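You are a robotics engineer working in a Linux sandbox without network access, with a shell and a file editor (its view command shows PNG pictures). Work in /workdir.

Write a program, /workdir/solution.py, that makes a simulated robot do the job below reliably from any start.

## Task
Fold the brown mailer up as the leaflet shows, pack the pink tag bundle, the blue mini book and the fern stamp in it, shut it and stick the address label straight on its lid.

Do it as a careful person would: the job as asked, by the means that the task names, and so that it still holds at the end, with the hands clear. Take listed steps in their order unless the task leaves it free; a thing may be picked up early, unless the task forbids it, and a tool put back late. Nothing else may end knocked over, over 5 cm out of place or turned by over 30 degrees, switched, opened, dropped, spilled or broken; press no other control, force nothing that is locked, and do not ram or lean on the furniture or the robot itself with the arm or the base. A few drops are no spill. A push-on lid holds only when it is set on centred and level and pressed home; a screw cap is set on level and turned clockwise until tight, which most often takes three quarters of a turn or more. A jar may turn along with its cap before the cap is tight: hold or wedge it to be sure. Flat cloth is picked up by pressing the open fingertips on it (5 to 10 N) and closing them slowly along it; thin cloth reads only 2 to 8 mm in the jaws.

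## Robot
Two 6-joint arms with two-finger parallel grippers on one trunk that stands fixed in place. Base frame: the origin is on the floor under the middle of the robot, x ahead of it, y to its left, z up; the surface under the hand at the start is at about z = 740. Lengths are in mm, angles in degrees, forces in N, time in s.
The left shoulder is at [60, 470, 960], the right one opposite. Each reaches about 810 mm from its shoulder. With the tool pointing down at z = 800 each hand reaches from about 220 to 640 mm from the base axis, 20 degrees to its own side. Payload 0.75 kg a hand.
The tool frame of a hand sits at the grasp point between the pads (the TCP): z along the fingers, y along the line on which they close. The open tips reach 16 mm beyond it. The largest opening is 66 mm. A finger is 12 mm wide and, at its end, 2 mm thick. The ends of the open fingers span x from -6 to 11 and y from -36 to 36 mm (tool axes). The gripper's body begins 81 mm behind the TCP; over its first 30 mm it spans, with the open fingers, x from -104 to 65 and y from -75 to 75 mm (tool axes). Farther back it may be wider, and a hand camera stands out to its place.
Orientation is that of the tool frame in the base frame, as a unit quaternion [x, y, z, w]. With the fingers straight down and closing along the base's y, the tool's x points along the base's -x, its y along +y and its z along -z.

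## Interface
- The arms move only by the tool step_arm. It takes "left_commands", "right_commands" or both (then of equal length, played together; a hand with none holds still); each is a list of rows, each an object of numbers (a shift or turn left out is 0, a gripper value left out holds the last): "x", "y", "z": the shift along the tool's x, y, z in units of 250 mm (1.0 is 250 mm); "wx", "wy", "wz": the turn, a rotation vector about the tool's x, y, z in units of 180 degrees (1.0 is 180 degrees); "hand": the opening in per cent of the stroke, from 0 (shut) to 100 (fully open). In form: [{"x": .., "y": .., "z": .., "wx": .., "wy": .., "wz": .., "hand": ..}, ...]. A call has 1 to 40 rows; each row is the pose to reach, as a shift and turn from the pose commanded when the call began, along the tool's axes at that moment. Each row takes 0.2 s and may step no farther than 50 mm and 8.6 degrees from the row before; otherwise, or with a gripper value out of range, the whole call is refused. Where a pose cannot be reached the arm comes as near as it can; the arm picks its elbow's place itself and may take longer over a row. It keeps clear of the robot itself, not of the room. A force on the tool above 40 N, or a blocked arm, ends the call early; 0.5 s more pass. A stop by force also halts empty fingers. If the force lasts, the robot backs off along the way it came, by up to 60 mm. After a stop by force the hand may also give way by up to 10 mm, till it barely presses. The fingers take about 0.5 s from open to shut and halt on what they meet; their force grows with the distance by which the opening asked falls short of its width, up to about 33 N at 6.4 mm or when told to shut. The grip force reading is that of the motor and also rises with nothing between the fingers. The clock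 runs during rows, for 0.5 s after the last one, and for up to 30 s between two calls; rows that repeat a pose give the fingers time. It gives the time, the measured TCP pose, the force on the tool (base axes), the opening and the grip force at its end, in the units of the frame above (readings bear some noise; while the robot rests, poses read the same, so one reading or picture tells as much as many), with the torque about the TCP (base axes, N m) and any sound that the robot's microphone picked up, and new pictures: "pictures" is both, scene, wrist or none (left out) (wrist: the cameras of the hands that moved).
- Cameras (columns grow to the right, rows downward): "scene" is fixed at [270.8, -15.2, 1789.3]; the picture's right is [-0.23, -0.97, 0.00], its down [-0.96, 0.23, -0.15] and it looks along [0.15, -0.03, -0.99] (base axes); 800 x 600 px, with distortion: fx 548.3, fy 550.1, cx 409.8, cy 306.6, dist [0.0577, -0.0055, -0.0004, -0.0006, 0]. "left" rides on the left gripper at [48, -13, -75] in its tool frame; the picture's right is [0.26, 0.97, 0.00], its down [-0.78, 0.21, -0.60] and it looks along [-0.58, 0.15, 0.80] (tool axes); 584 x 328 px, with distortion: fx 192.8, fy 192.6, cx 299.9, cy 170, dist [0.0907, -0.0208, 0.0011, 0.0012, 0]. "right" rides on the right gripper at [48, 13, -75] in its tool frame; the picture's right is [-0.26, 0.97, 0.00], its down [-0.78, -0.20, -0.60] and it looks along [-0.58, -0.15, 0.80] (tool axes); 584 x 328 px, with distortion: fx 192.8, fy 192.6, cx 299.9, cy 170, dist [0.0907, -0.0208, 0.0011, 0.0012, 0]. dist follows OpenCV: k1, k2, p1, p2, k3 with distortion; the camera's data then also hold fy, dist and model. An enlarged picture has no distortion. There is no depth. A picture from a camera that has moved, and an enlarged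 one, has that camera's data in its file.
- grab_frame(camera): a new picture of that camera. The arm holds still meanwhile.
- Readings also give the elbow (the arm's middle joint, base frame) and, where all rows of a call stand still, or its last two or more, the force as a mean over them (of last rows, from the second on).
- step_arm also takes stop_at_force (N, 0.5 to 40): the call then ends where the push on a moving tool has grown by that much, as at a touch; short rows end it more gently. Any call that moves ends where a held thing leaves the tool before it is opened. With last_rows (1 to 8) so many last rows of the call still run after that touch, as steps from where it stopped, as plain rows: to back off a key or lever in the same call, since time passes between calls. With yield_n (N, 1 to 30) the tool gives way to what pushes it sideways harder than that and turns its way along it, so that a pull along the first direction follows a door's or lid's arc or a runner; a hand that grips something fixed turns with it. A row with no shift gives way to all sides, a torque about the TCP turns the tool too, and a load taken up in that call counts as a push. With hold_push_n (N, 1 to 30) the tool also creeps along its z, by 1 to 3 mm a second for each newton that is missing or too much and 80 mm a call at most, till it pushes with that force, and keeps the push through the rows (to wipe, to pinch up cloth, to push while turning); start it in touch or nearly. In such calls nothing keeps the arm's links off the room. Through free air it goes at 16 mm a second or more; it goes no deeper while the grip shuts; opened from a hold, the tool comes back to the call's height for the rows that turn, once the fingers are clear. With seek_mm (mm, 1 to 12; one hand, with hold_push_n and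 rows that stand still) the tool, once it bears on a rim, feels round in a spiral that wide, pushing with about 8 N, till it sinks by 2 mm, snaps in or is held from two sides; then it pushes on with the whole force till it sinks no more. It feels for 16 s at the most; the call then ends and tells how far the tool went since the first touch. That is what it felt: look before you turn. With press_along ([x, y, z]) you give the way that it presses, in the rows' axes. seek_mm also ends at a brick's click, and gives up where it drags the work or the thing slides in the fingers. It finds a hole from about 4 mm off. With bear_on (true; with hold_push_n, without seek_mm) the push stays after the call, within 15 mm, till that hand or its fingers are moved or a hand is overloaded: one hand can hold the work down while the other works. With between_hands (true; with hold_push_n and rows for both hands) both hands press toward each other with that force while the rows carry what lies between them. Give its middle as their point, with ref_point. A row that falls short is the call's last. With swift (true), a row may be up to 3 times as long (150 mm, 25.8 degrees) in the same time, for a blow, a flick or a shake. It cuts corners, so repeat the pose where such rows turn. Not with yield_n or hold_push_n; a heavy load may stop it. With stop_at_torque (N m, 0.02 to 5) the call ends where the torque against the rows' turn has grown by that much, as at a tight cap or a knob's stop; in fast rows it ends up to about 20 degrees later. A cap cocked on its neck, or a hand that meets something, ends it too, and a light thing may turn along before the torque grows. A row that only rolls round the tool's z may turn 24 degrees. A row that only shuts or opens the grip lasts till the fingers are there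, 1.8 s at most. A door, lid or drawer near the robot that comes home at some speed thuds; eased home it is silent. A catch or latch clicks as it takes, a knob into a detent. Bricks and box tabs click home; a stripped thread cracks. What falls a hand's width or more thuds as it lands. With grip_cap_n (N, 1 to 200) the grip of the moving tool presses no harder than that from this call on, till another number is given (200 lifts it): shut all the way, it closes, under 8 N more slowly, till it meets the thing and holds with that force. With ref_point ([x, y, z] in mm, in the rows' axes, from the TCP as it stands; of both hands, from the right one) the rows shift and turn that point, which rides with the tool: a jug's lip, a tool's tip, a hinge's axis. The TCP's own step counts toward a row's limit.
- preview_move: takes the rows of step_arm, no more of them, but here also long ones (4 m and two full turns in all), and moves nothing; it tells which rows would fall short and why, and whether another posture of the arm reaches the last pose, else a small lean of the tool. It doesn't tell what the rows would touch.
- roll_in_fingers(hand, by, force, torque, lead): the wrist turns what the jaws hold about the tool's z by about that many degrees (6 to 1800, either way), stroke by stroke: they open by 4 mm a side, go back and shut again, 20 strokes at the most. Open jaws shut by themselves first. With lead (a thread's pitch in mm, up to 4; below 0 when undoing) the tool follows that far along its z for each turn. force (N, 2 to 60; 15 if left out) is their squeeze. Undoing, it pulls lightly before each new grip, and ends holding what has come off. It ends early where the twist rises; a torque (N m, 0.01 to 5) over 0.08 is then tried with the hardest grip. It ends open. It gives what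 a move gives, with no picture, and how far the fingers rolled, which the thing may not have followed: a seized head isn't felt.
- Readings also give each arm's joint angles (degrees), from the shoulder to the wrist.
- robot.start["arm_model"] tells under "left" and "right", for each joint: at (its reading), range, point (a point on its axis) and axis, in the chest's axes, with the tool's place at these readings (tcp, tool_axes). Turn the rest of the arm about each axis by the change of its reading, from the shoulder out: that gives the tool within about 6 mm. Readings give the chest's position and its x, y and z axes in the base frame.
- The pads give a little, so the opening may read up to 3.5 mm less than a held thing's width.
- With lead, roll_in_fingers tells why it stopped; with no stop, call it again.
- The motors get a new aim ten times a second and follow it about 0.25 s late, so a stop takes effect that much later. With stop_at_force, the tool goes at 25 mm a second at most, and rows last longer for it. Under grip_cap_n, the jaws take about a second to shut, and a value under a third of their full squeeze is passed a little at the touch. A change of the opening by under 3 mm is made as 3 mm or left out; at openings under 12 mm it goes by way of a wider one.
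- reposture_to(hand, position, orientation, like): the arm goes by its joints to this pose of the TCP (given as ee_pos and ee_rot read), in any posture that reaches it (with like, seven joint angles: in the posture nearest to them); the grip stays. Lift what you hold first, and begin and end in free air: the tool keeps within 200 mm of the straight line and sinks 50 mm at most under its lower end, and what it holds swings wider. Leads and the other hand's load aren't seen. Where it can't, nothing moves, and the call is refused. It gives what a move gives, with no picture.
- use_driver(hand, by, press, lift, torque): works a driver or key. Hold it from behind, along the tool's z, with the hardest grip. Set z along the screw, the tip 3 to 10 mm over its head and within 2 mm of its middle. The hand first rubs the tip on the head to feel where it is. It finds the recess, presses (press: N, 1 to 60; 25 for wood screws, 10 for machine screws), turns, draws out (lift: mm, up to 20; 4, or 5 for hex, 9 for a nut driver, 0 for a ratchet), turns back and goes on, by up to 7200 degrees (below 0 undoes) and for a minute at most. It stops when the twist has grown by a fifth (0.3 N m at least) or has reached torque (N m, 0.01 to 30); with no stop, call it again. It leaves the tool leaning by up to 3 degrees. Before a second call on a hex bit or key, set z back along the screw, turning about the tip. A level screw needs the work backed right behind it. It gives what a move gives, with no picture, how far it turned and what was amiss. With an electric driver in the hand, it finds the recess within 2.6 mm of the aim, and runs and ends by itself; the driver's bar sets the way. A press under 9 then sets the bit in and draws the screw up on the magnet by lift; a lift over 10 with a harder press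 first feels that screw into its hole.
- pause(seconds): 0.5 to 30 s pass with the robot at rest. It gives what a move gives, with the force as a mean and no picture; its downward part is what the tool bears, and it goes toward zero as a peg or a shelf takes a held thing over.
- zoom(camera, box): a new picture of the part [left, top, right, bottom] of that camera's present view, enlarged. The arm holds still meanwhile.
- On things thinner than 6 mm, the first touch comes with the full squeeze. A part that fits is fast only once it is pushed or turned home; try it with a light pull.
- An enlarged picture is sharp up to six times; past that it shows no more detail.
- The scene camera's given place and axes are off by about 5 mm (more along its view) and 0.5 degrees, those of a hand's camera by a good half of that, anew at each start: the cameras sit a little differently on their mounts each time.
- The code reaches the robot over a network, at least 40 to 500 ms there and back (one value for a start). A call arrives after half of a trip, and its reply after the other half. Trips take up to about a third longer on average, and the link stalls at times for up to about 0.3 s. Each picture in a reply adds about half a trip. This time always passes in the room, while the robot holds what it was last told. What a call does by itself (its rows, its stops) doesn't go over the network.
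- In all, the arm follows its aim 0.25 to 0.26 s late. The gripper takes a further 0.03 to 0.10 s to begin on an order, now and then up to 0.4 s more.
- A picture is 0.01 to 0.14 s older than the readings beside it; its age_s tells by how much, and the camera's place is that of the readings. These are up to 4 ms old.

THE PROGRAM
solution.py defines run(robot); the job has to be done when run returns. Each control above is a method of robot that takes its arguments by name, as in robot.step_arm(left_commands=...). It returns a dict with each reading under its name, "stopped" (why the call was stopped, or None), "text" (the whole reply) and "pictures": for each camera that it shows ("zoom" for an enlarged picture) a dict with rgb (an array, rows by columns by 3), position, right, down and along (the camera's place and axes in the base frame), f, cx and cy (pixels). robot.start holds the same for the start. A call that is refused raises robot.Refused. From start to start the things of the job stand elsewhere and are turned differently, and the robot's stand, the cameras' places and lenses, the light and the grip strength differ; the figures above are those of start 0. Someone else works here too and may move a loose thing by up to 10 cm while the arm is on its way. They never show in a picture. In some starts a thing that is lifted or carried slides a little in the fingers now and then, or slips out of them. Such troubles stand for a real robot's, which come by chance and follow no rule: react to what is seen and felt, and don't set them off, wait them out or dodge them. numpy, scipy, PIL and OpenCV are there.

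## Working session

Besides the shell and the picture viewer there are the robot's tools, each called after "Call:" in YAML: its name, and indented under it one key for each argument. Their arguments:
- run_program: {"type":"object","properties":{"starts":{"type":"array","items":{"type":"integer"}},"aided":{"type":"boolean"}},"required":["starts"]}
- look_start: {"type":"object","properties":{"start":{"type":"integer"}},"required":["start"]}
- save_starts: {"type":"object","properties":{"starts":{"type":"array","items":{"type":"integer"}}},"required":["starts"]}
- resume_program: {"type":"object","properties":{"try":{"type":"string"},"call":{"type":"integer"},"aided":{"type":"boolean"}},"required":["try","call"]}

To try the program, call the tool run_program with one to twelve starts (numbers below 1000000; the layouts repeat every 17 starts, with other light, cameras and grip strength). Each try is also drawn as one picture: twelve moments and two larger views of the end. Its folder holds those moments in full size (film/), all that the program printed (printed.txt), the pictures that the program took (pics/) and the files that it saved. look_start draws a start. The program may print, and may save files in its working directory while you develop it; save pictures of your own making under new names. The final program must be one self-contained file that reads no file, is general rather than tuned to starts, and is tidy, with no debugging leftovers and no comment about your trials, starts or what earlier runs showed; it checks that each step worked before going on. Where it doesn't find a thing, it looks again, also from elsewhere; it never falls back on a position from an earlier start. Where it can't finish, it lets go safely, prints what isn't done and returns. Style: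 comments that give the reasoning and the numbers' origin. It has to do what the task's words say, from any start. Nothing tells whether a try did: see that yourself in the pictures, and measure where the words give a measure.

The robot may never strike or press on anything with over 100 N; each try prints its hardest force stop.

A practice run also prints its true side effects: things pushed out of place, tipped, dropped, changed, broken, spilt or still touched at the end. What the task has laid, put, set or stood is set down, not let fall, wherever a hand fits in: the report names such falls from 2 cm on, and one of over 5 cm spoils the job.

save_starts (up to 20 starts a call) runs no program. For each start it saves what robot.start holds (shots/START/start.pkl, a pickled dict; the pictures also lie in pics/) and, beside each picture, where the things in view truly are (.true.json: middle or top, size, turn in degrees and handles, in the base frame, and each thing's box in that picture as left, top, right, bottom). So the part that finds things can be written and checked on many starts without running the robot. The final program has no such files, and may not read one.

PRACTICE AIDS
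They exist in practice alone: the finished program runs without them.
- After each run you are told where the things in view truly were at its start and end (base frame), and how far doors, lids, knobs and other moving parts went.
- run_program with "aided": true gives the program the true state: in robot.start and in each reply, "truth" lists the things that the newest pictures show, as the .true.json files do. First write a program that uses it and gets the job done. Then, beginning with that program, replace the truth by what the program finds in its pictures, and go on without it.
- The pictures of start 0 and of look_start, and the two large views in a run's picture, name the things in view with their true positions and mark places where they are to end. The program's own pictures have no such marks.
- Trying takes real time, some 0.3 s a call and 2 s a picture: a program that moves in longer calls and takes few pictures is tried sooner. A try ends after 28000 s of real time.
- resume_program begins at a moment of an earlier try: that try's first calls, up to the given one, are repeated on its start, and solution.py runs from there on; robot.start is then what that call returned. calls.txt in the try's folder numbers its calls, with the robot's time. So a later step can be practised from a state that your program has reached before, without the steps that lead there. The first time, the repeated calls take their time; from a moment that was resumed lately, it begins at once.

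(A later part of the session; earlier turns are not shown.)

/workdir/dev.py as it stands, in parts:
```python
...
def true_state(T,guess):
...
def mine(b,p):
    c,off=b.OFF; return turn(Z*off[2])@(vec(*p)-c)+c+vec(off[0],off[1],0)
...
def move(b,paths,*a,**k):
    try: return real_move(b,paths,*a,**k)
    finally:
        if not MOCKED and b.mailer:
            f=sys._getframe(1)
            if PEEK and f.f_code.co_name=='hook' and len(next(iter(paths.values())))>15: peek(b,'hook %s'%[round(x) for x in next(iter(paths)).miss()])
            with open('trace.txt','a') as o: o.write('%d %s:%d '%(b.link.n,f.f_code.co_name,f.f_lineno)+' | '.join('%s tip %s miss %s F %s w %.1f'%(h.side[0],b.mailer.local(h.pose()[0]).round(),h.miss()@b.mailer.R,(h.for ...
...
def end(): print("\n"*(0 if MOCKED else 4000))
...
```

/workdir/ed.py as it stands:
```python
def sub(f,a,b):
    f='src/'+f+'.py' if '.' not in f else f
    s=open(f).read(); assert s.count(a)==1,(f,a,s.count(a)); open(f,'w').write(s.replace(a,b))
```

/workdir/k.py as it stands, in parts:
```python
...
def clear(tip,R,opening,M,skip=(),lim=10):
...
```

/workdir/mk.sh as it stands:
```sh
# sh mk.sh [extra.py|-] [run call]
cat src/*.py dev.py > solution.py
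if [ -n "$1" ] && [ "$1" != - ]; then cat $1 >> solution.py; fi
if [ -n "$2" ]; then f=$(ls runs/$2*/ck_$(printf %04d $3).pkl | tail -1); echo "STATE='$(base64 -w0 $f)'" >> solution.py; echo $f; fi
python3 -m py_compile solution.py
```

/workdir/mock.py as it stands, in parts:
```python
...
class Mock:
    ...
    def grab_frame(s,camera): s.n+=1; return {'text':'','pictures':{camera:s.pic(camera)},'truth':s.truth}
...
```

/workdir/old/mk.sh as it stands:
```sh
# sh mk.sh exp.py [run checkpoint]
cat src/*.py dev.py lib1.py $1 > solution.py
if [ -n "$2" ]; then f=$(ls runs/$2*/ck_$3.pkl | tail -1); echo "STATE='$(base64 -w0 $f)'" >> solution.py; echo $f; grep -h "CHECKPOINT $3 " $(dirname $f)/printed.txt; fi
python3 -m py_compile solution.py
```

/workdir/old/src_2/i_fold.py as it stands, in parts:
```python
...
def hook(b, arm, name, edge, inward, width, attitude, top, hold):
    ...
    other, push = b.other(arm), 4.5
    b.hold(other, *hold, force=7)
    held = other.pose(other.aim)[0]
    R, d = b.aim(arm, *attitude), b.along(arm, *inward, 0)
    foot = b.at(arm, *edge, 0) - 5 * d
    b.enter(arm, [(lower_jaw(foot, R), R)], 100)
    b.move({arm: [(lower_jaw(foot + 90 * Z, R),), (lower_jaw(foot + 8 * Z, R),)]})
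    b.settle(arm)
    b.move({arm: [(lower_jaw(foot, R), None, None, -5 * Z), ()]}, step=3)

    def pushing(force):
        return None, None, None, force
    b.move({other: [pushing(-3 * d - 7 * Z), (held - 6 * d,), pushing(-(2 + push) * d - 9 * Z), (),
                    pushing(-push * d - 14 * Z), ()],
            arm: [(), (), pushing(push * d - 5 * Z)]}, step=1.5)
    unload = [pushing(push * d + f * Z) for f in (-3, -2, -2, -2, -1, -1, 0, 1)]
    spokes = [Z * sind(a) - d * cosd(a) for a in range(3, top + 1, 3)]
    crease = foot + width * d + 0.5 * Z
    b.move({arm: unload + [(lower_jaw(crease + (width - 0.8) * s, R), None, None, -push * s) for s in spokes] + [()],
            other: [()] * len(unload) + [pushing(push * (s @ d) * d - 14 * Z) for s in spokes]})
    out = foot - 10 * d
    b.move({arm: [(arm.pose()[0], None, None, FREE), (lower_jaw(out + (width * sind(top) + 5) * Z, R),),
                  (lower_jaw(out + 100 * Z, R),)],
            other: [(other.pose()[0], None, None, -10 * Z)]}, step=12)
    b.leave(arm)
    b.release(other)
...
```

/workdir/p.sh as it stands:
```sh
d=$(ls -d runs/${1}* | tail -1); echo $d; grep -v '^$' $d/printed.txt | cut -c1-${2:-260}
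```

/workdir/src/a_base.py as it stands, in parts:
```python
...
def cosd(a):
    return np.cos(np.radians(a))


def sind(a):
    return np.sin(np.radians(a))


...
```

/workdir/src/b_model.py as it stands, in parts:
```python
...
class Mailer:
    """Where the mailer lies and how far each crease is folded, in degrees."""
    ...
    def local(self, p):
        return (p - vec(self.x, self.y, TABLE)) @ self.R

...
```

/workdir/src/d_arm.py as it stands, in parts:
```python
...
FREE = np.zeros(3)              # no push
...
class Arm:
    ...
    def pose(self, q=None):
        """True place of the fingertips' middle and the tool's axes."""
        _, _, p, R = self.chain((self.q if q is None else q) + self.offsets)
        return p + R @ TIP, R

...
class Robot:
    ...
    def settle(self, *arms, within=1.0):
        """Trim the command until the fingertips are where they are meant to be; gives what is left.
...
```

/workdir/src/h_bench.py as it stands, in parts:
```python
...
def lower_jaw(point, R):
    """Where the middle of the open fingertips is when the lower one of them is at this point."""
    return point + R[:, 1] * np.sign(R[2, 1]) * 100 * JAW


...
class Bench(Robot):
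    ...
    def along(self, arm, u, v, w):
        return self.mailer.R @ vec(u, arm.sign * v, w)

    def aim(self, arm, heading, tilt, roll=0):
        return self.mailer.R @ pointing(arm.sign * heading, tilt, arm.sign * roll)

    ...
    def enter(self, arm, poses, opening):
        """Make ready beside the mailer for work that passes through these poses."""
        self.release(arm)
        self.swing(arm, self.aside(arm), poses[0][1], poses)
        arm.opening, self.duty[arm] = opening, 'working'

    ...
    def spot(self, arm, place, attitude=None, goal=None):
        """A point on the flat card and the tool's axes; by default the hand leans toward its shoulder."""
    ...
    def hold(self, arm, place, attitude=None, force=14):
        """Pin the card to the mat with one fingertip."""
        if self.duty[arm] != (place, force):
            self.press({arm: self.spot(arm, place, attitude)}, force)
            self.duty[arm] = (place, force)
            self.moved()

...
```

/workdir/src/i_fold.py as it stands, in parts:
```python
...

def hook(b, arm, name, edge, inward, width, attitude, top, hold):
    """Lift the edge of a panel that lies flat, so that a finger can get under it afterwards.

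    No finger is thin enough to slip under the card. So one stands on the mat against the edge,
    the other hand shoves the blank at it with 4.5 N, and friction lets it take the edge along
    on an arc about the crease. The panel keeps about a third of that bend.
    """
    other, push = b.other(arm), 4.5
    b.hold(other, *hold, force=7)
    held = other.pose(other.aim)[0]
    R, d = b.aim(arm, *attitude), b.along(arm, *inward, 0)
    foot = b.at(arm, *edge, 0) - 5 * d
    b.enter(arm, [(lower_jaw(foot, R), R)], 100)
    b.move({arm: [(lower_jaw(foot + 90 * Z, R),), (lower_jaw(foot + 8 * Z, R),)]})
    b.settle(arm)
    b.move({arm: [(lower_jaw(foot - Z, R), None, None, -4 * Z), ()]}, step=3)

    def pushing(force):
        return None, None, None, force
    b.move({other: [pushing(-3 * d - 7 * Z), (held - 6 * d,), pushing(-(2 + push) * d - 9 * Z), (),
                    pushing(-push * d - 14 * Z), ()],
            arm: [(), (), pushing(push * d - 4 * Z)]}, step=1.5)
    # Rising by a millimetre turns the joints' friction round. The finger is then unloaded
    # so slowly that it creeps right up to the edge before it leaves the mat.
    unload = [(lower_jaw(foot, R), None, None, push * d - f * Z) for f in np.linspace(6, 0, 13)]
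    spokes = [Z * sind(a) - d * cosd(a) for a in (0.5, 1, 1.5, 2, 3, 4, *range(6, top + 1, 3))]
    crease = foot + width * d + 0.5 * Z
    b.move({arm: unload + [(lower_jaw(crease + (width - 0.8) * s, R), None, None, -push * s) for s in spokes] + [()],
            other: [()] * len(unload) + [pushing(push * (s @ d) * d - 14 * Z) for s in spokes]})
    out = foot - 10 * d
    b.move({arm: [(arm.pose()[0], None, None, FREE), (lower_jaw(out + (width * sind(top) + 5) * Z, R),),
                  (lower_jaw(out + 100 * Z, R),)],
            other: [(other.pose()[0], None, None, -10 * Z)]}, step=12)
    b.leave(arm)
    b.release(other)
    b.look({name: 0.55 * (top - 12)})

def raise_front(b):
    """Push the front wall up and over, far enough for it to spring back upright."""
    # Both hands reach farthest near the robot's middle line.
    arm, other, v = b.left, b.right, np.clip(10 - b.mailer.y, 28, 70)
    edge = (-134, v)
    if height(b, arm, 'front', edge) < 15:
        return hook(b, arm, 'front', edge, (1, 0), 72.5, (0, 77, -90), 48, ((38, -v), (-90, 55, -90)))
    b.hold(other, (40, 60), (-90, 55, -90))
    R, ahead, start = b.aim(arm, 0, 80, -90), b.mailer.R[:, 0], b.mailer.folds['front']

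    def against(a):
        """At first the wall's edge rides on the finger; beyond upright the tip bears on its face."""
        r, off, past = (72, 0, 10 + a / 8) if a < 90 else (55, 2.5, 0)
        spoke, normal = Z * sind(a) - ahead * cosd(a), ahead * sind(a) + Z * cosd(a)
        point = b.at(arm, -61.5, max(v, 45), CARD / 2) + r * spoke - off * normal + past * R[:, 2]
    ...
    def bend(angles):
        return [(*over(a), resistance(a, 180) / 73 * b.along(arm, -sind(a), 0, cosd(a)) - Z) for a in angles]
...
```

View /workdir/view/g.png

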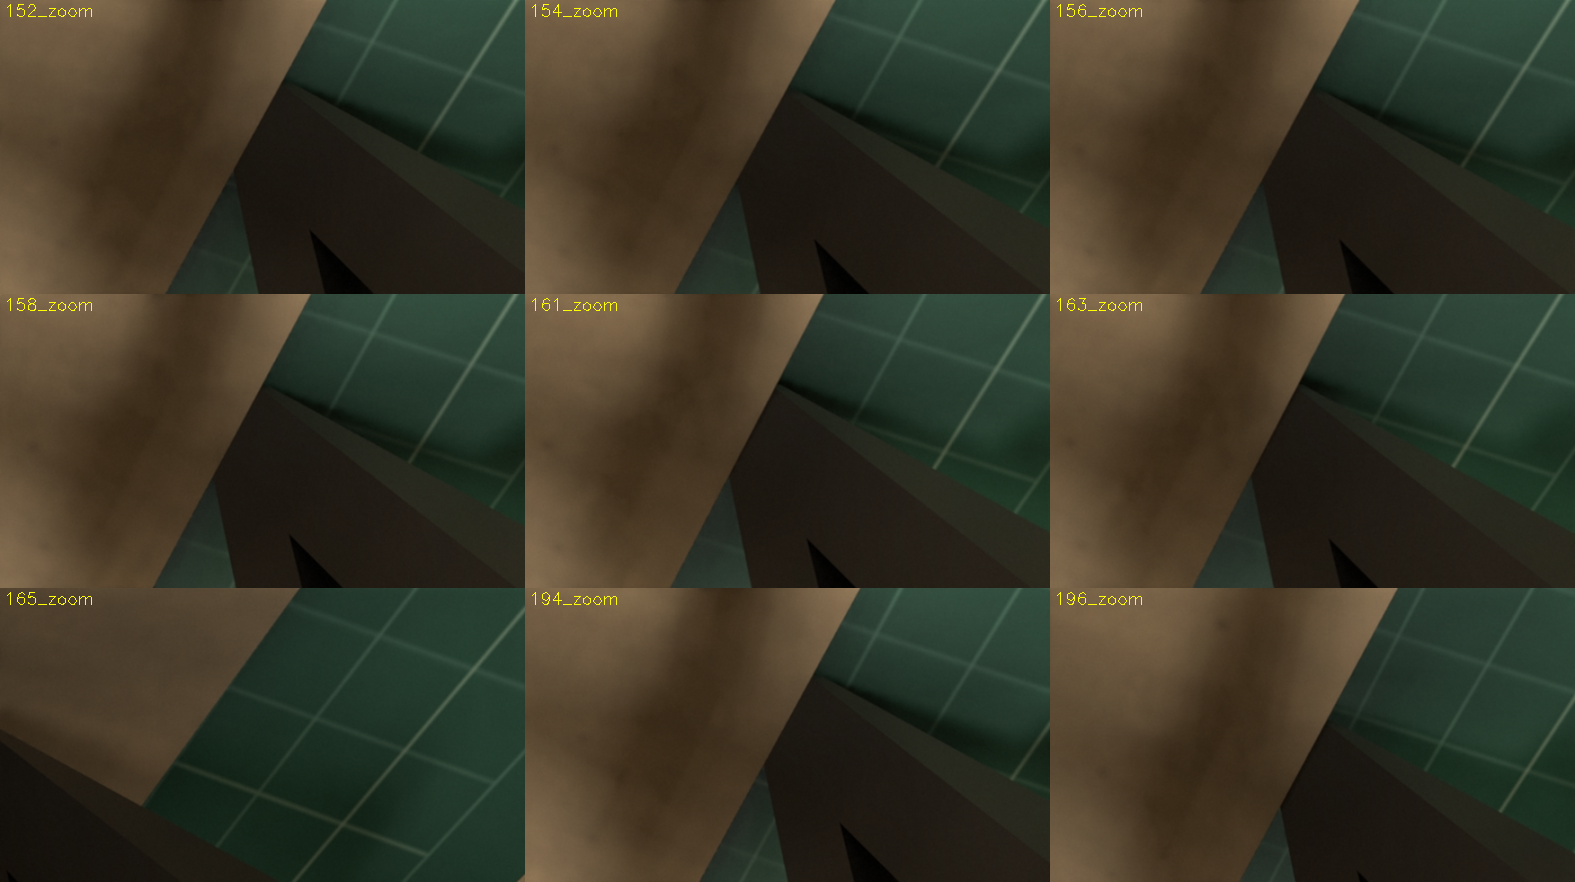

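```bash
cd /workdir; cat > x2.py <<'EOF'

def ang(b,arm):
    b.link.truth.clear(); b.link.grab_frame(camera='left')
    T,known=true_state(b.link.truth,{})
    p=mine(b,(T.x,T.y,0)); b.mailer=Mailer(p[0],p[1],T.yaw+b.OFF[1][2])
    tip,R=arm.pose(); low=b.mailer.local(tip-R[:,1]*np.sign(R[2,1])*33)
    return 'F%.1f x%.0f %s'%(T.folds['front'],p[0],low)
def raise_front(b):
    arm,other,v=b.left,b.right,32
    R=b.aim(arm,0,77,-90)
    b.enter(arm,[(lower_jaw(b.at(arm,-139,v,0),R),R)],100)
    for rep in range(4):
      for name,push,drag,rows,head in (('050',4.5,1,'old',0),('own',4.5,0,'jump',0),('052',4.5,1,'slow',0),('own7',7,0,'jump',0),('drag7',7,1,'jump',0),('corner7',7,0,'jump',-15),('ownslow7',7,0,'slow',0)):
        if b.duty[other]=='away': b.hold(other,(38,-v),(-90,55,-90),force=7)
        else:
            p,Q=b.spot(other,(38,-v),(-90,55,-90))
            b.move({other:[(other.pose()[0],None,None,FREE),(other.pose()[0]+10*Z,),(p+8*Z,Q)]}); b.move({other:[(p-Z,),(None,None,None,-7*Z)]},step=4)
        R,d=b.aim(arm,head,77,-90),b.along(arm,1,0,0); held=other.pose(other.aim)[0]
        foot=b.at(arm,-139-(head!=0)*1.5,v,0)
        b.move({arm:[(lower_jaw(foot+25*Z,R),R),(lower_jaw(foot+8*Z,R),)]}); b.settle(arm)
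        b.move({arm:[(lower_jaw(foot-Z*(rows=='slow'),R),None,None,-(4 if rows=='slow' else 5)*Z),()]},step=3)
        P=lambda f:(None,None,None,f)
        if drag: b.move({other:[P(-3*d-7*Z),(held-6*d,),P(-(2+push)*d-9*Z),(),P(-4.5*d-14*Z),()],arm:[(),(),P(push*d-5*Z)]},step=1.5)
        else: b.move({other:[P(-14*Z),P(-(push-4)*d-16*Z)],arm:[(),P(push*d-4*Z),(),()]})
        s0=ang(b,arm); adv=0 if drag else 5
        at=lambda h,f=0:(lower_jaw(foot+adv*d+h*Z,R),None,None,push*d-f*Z)
        s1=''
        if rows=='slow':
            adv=0; b.move({arm:[at(0,f) for f in np.linspace(6,0,13)]}); s1=ang(b,arm)
            b.move({arm:[at(h) for h in(1,1.7,2.4,3,4.2,5.5,8,12)]})
        elif rows=='old': b.move({arm:[P(push*d+f*Z) for f in(-3,-2,-2,-2,-1,-1,0,1)]+[at(4),at(8),at(12)]})
        else: b.move({arm:[at(12,2),at(12)]})
        print('%-8s'%name,s0,'|',s1,'|',ang(b,arm))
        b.move({arm:[(arm.pose()[0],None,None,FREE),(lower_jaw(foot-10*d+15*Z,R),)],other:[P(-14*Z)]},step=12); ang(b,arm)
    end(); raise SystemExit
EOF
sh mk.sh x2.py 052_start0 111
```

```text
runs/052_start0/ck_0111.pkl
```

Call:
resume_program:
  try: "052_start0"
  call: 111
  aided: true

```text
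start 0: the program ran to its end; ended at 328 s after 167 calls; force stops 0; side effects: parcel is still touched; picture: runs/054_start0/film.png
truly, at the start (base frame, mm): brown mailer middle [313.0, -26.0, 741.0], turned -113.0 degrees; pink tag bundle middle [476.0, 286.0, 748.0], turned -85.0 degrees; brown mailer inside top [317.0, -27.0, 743.0], turned -113.0 degrees; blue mini book middle [567.0, 329.0, 748.0], turned -153.0 degrees; fern stamp middle [393.0, 274.0, 748.0], turned 42.0 degrees; address label middle [495.0, -374.0, 815.0], turned -71.0 degrees; brown mailer left inner wall middle [394.0, 167.0, 741.0], turned to 0.0 degrees (shut 90.0, open 0.0); brown mailer left wall top middle [379.0, 131.0, 741.0], turned to 0.0 degrees (shut 90.0, open 0.0); brown mailer right back ear middle [357.0, -172.0, 741.0], turned to 0.0 degrees (shut 90.0, open 0.0); brown mailer right outer wall middle [263.0, -146.0, 741.0], turned to 0.0 degrees (shut 90.0, open 0.0); brown mailer back wall middle [404.0, -64.0, 741.0], turned to -0.0 degrees (shut 90.0, open 0.0); brown mailer right wall top middle [248.0, -182.0, 741.0], turned to 0.0 degrees (shut 90.0, open 0.0); brown mailer left outer wall middle [363.0, 94.0, 741.0], turned to 0.0 degrees (shut 90.0, open 0.0); brown mailer right inner wall middle [233.0, -219.0, 741.0], turned to 0.0 degrees (shut 90.0, open 0.0); brown mailer right lid wing middle [451.0, -202.0, 741.0], turned to 0.0 degrees (shut 90.0, open 0.0); brown mailer right front ear middle [179.0, -97.0, 741.0], turned to -0.0 degrees (shut 90.0, open 0.0)
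truly, at the end (base frame, mm): brown mailer middle [442.0, 33.0, 741.0], turned -88.0 degrees; pink tag bundle middle [496.0, 329.0, 748.0], turned -84.0 degrees; brown mailer inside top [446.0, 33.0, 743.0], turned -88.0 degrees; blue mini book middle [567.0, 329.0, 748.0], turned -153.0 degrees; fern stamp middle [404.0, 311.0, 748.0], turned 45.0 degrees; address label middle [495.0, -374.0, 815.0], turned -71.0 degrees; brown mailer back wall middle [540.0, 36.0, 741.0], turned to 0.0 degrees (shut 90.0, open 0.0); brown mailer left back ear middle [534.0, 154.0, 742.0], turned to 0.1 degrees (shut 90.0, open 0.0); brown mailer left outer wall middle [437.0, 163.0, 742.0], turned to 0.0 degrees (shut 90.0, open 0.0); brown mailer front wall middle [344.0, 29.0, 742.0], turned to 0.1 degrees (shut 90.0, open 0.0); brown mailer left wall top middle [435.0, 203.0, 742.0], turned to -0.0 degrees (shut 90.0, open 0.0); brown mailer right back ear middle [542.0, -81.0, 742.0], turned to 0.1 degrees (shut 90.0, open 0.0); brown mailer lid middle [636.0, 40.0, 741.0], turned to -0.0 degrees (shut 90.0, open 0.0); brown mailer right outer wall middle [446.0, -97.0, 741.0], turned to 0.0 degrees (shut 90.0, open 0.0); brown mailer left front ear middle [341.0, 147.0, 742.0], turned to 0.0 degrees (shut 90.0, open 0.0); brown mailer left lid wing middle [632.0, 149.0, 742.0], turned to 0.0 degrees (shut 90.0, open 0.0)
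truly, parts that move: brown mailer left inner wall turns from 90 (shut) to 0 (open) degrees: 0 at the start, 0 to 0 on the way, -0 at the end; brown mailer left wall top turns from 90 (shut) to 0 (open) degrees: 0 at the start, 0 to 0 on the way, -0 at the end; brown mailer right back ear turns from 90 (shut) to 0 (open) degrees: 0 at the start, 0 to 0.1 on the way, 0.1 at the end; brown mailer right outer wall turns from 90 (shut) to 0 (open) degrees: 0 at the start, 0 to 0.1 on the way, 0 at the end; brown mailer back wall turns from 90 (shut) to 0 (open) degrees: -0 at the start, -0 to -0 on the way, 0 at the end; brown mailer right wall top turns from 90 (shut) to 0 (open) degrees: 0 at the start, 0 to 0 on the way, -0 at the end; brown mailer left outer wall turns from 90 (shut) to 0 (open) degrees: 0 at the start, 0 to 0 on the way, 0 at the end; brown mailer right inner wall turns from 90 (shut) to 0 (open) degrees: 0 at the start, 0 to 0 on the way, -0 at the end
```

```bash
cd /workdir; sh p.sh 054 200 | tail -n +7 | sort -s -k1,1
```

```text
  FAILED at 207 raise_front:1877>move:1834>move:493>plan:486
  FAILED at 219 raise_front:1877>move:1834>move:493>plan:486
  FAILED at 231 raise_front:1877>move:1834>move:493>plan:486
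  FAILED at 243 raise_front:1877>move:1834>move:493>plan:486
  FAILED at 255 raise_front:1877>move:1834>move:493>plan:486
  FAILED at 267 raise_front:1877>move:1834>move:493>plan:486
  NOTE 200 right hand out of reach, approached as far as the arm can: row 6 (row 6: joint 2 at its end (1 is at the shoulder); short by 8.0 mm and 1.0 degrees)
052      F0.2 x421 [-134.2   30.    -0.8] | F0.2 x421 [-133.7   31.2   -1.1] | F8.3 x421 [-133.2   31.6    9.2]
218 275s fold_box:  @444,34,1.9
230 285s fold_box:  @444,34,1.9
242 295s fold_box:  @444,34,1.9
254 306s fold_box:  @444,34,1.9
266 316s fold_box:  @444,34,1.9
278 326s fold_box:  @445,34,1.9
Stopped: the right hand cannot reach [481.  67. 751.]. Not done: folding the mailer, packing the pink tag bundle, packing the blue mini book, packing the fern stamp, shutting the mailer, sticking the 
corner7  F-0.0 x438 [-136.1   37.1   -1.3] |  | F7.3 x438 [-135.2   37.5    8.2]
drag7    F0.2 x426 [-134.6   28.1   -1.4] |  | F9.5 x428 [-132.6   28.4   10.2]
own      F0.0 x424 [-143.8   21.    -1.7] |  | F0.2 x426 [-122.2   28.6   14.6]
own7     F0.2 x428 [-133.6   34.6   -1.1] |  | F8.3 x429 [-133.8   34.9    9. ]
ownslow7 F0.1 x444 [-133.8   32.2   -1.4] | F1.8 x444 [-133.6   34.4    1.1] | F10.7 x444 [-133.2   34.7   12.1]
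the right hand cannot reach [481.  67. 751.]; letting go and looking again
the right hand cannot reach [481.  67. 751.]; letting go and looking again
the right hand cannot reach [481.  67. 751.]; letting go and looking again
the right hand cannot reach [481.  67. 751.]; letting go and looking again
the right hand cannot reach [481.  67. 751.]; letting go and looking again
the right hand cannot reach [481.  67. 751.]; letting go and looking again
```

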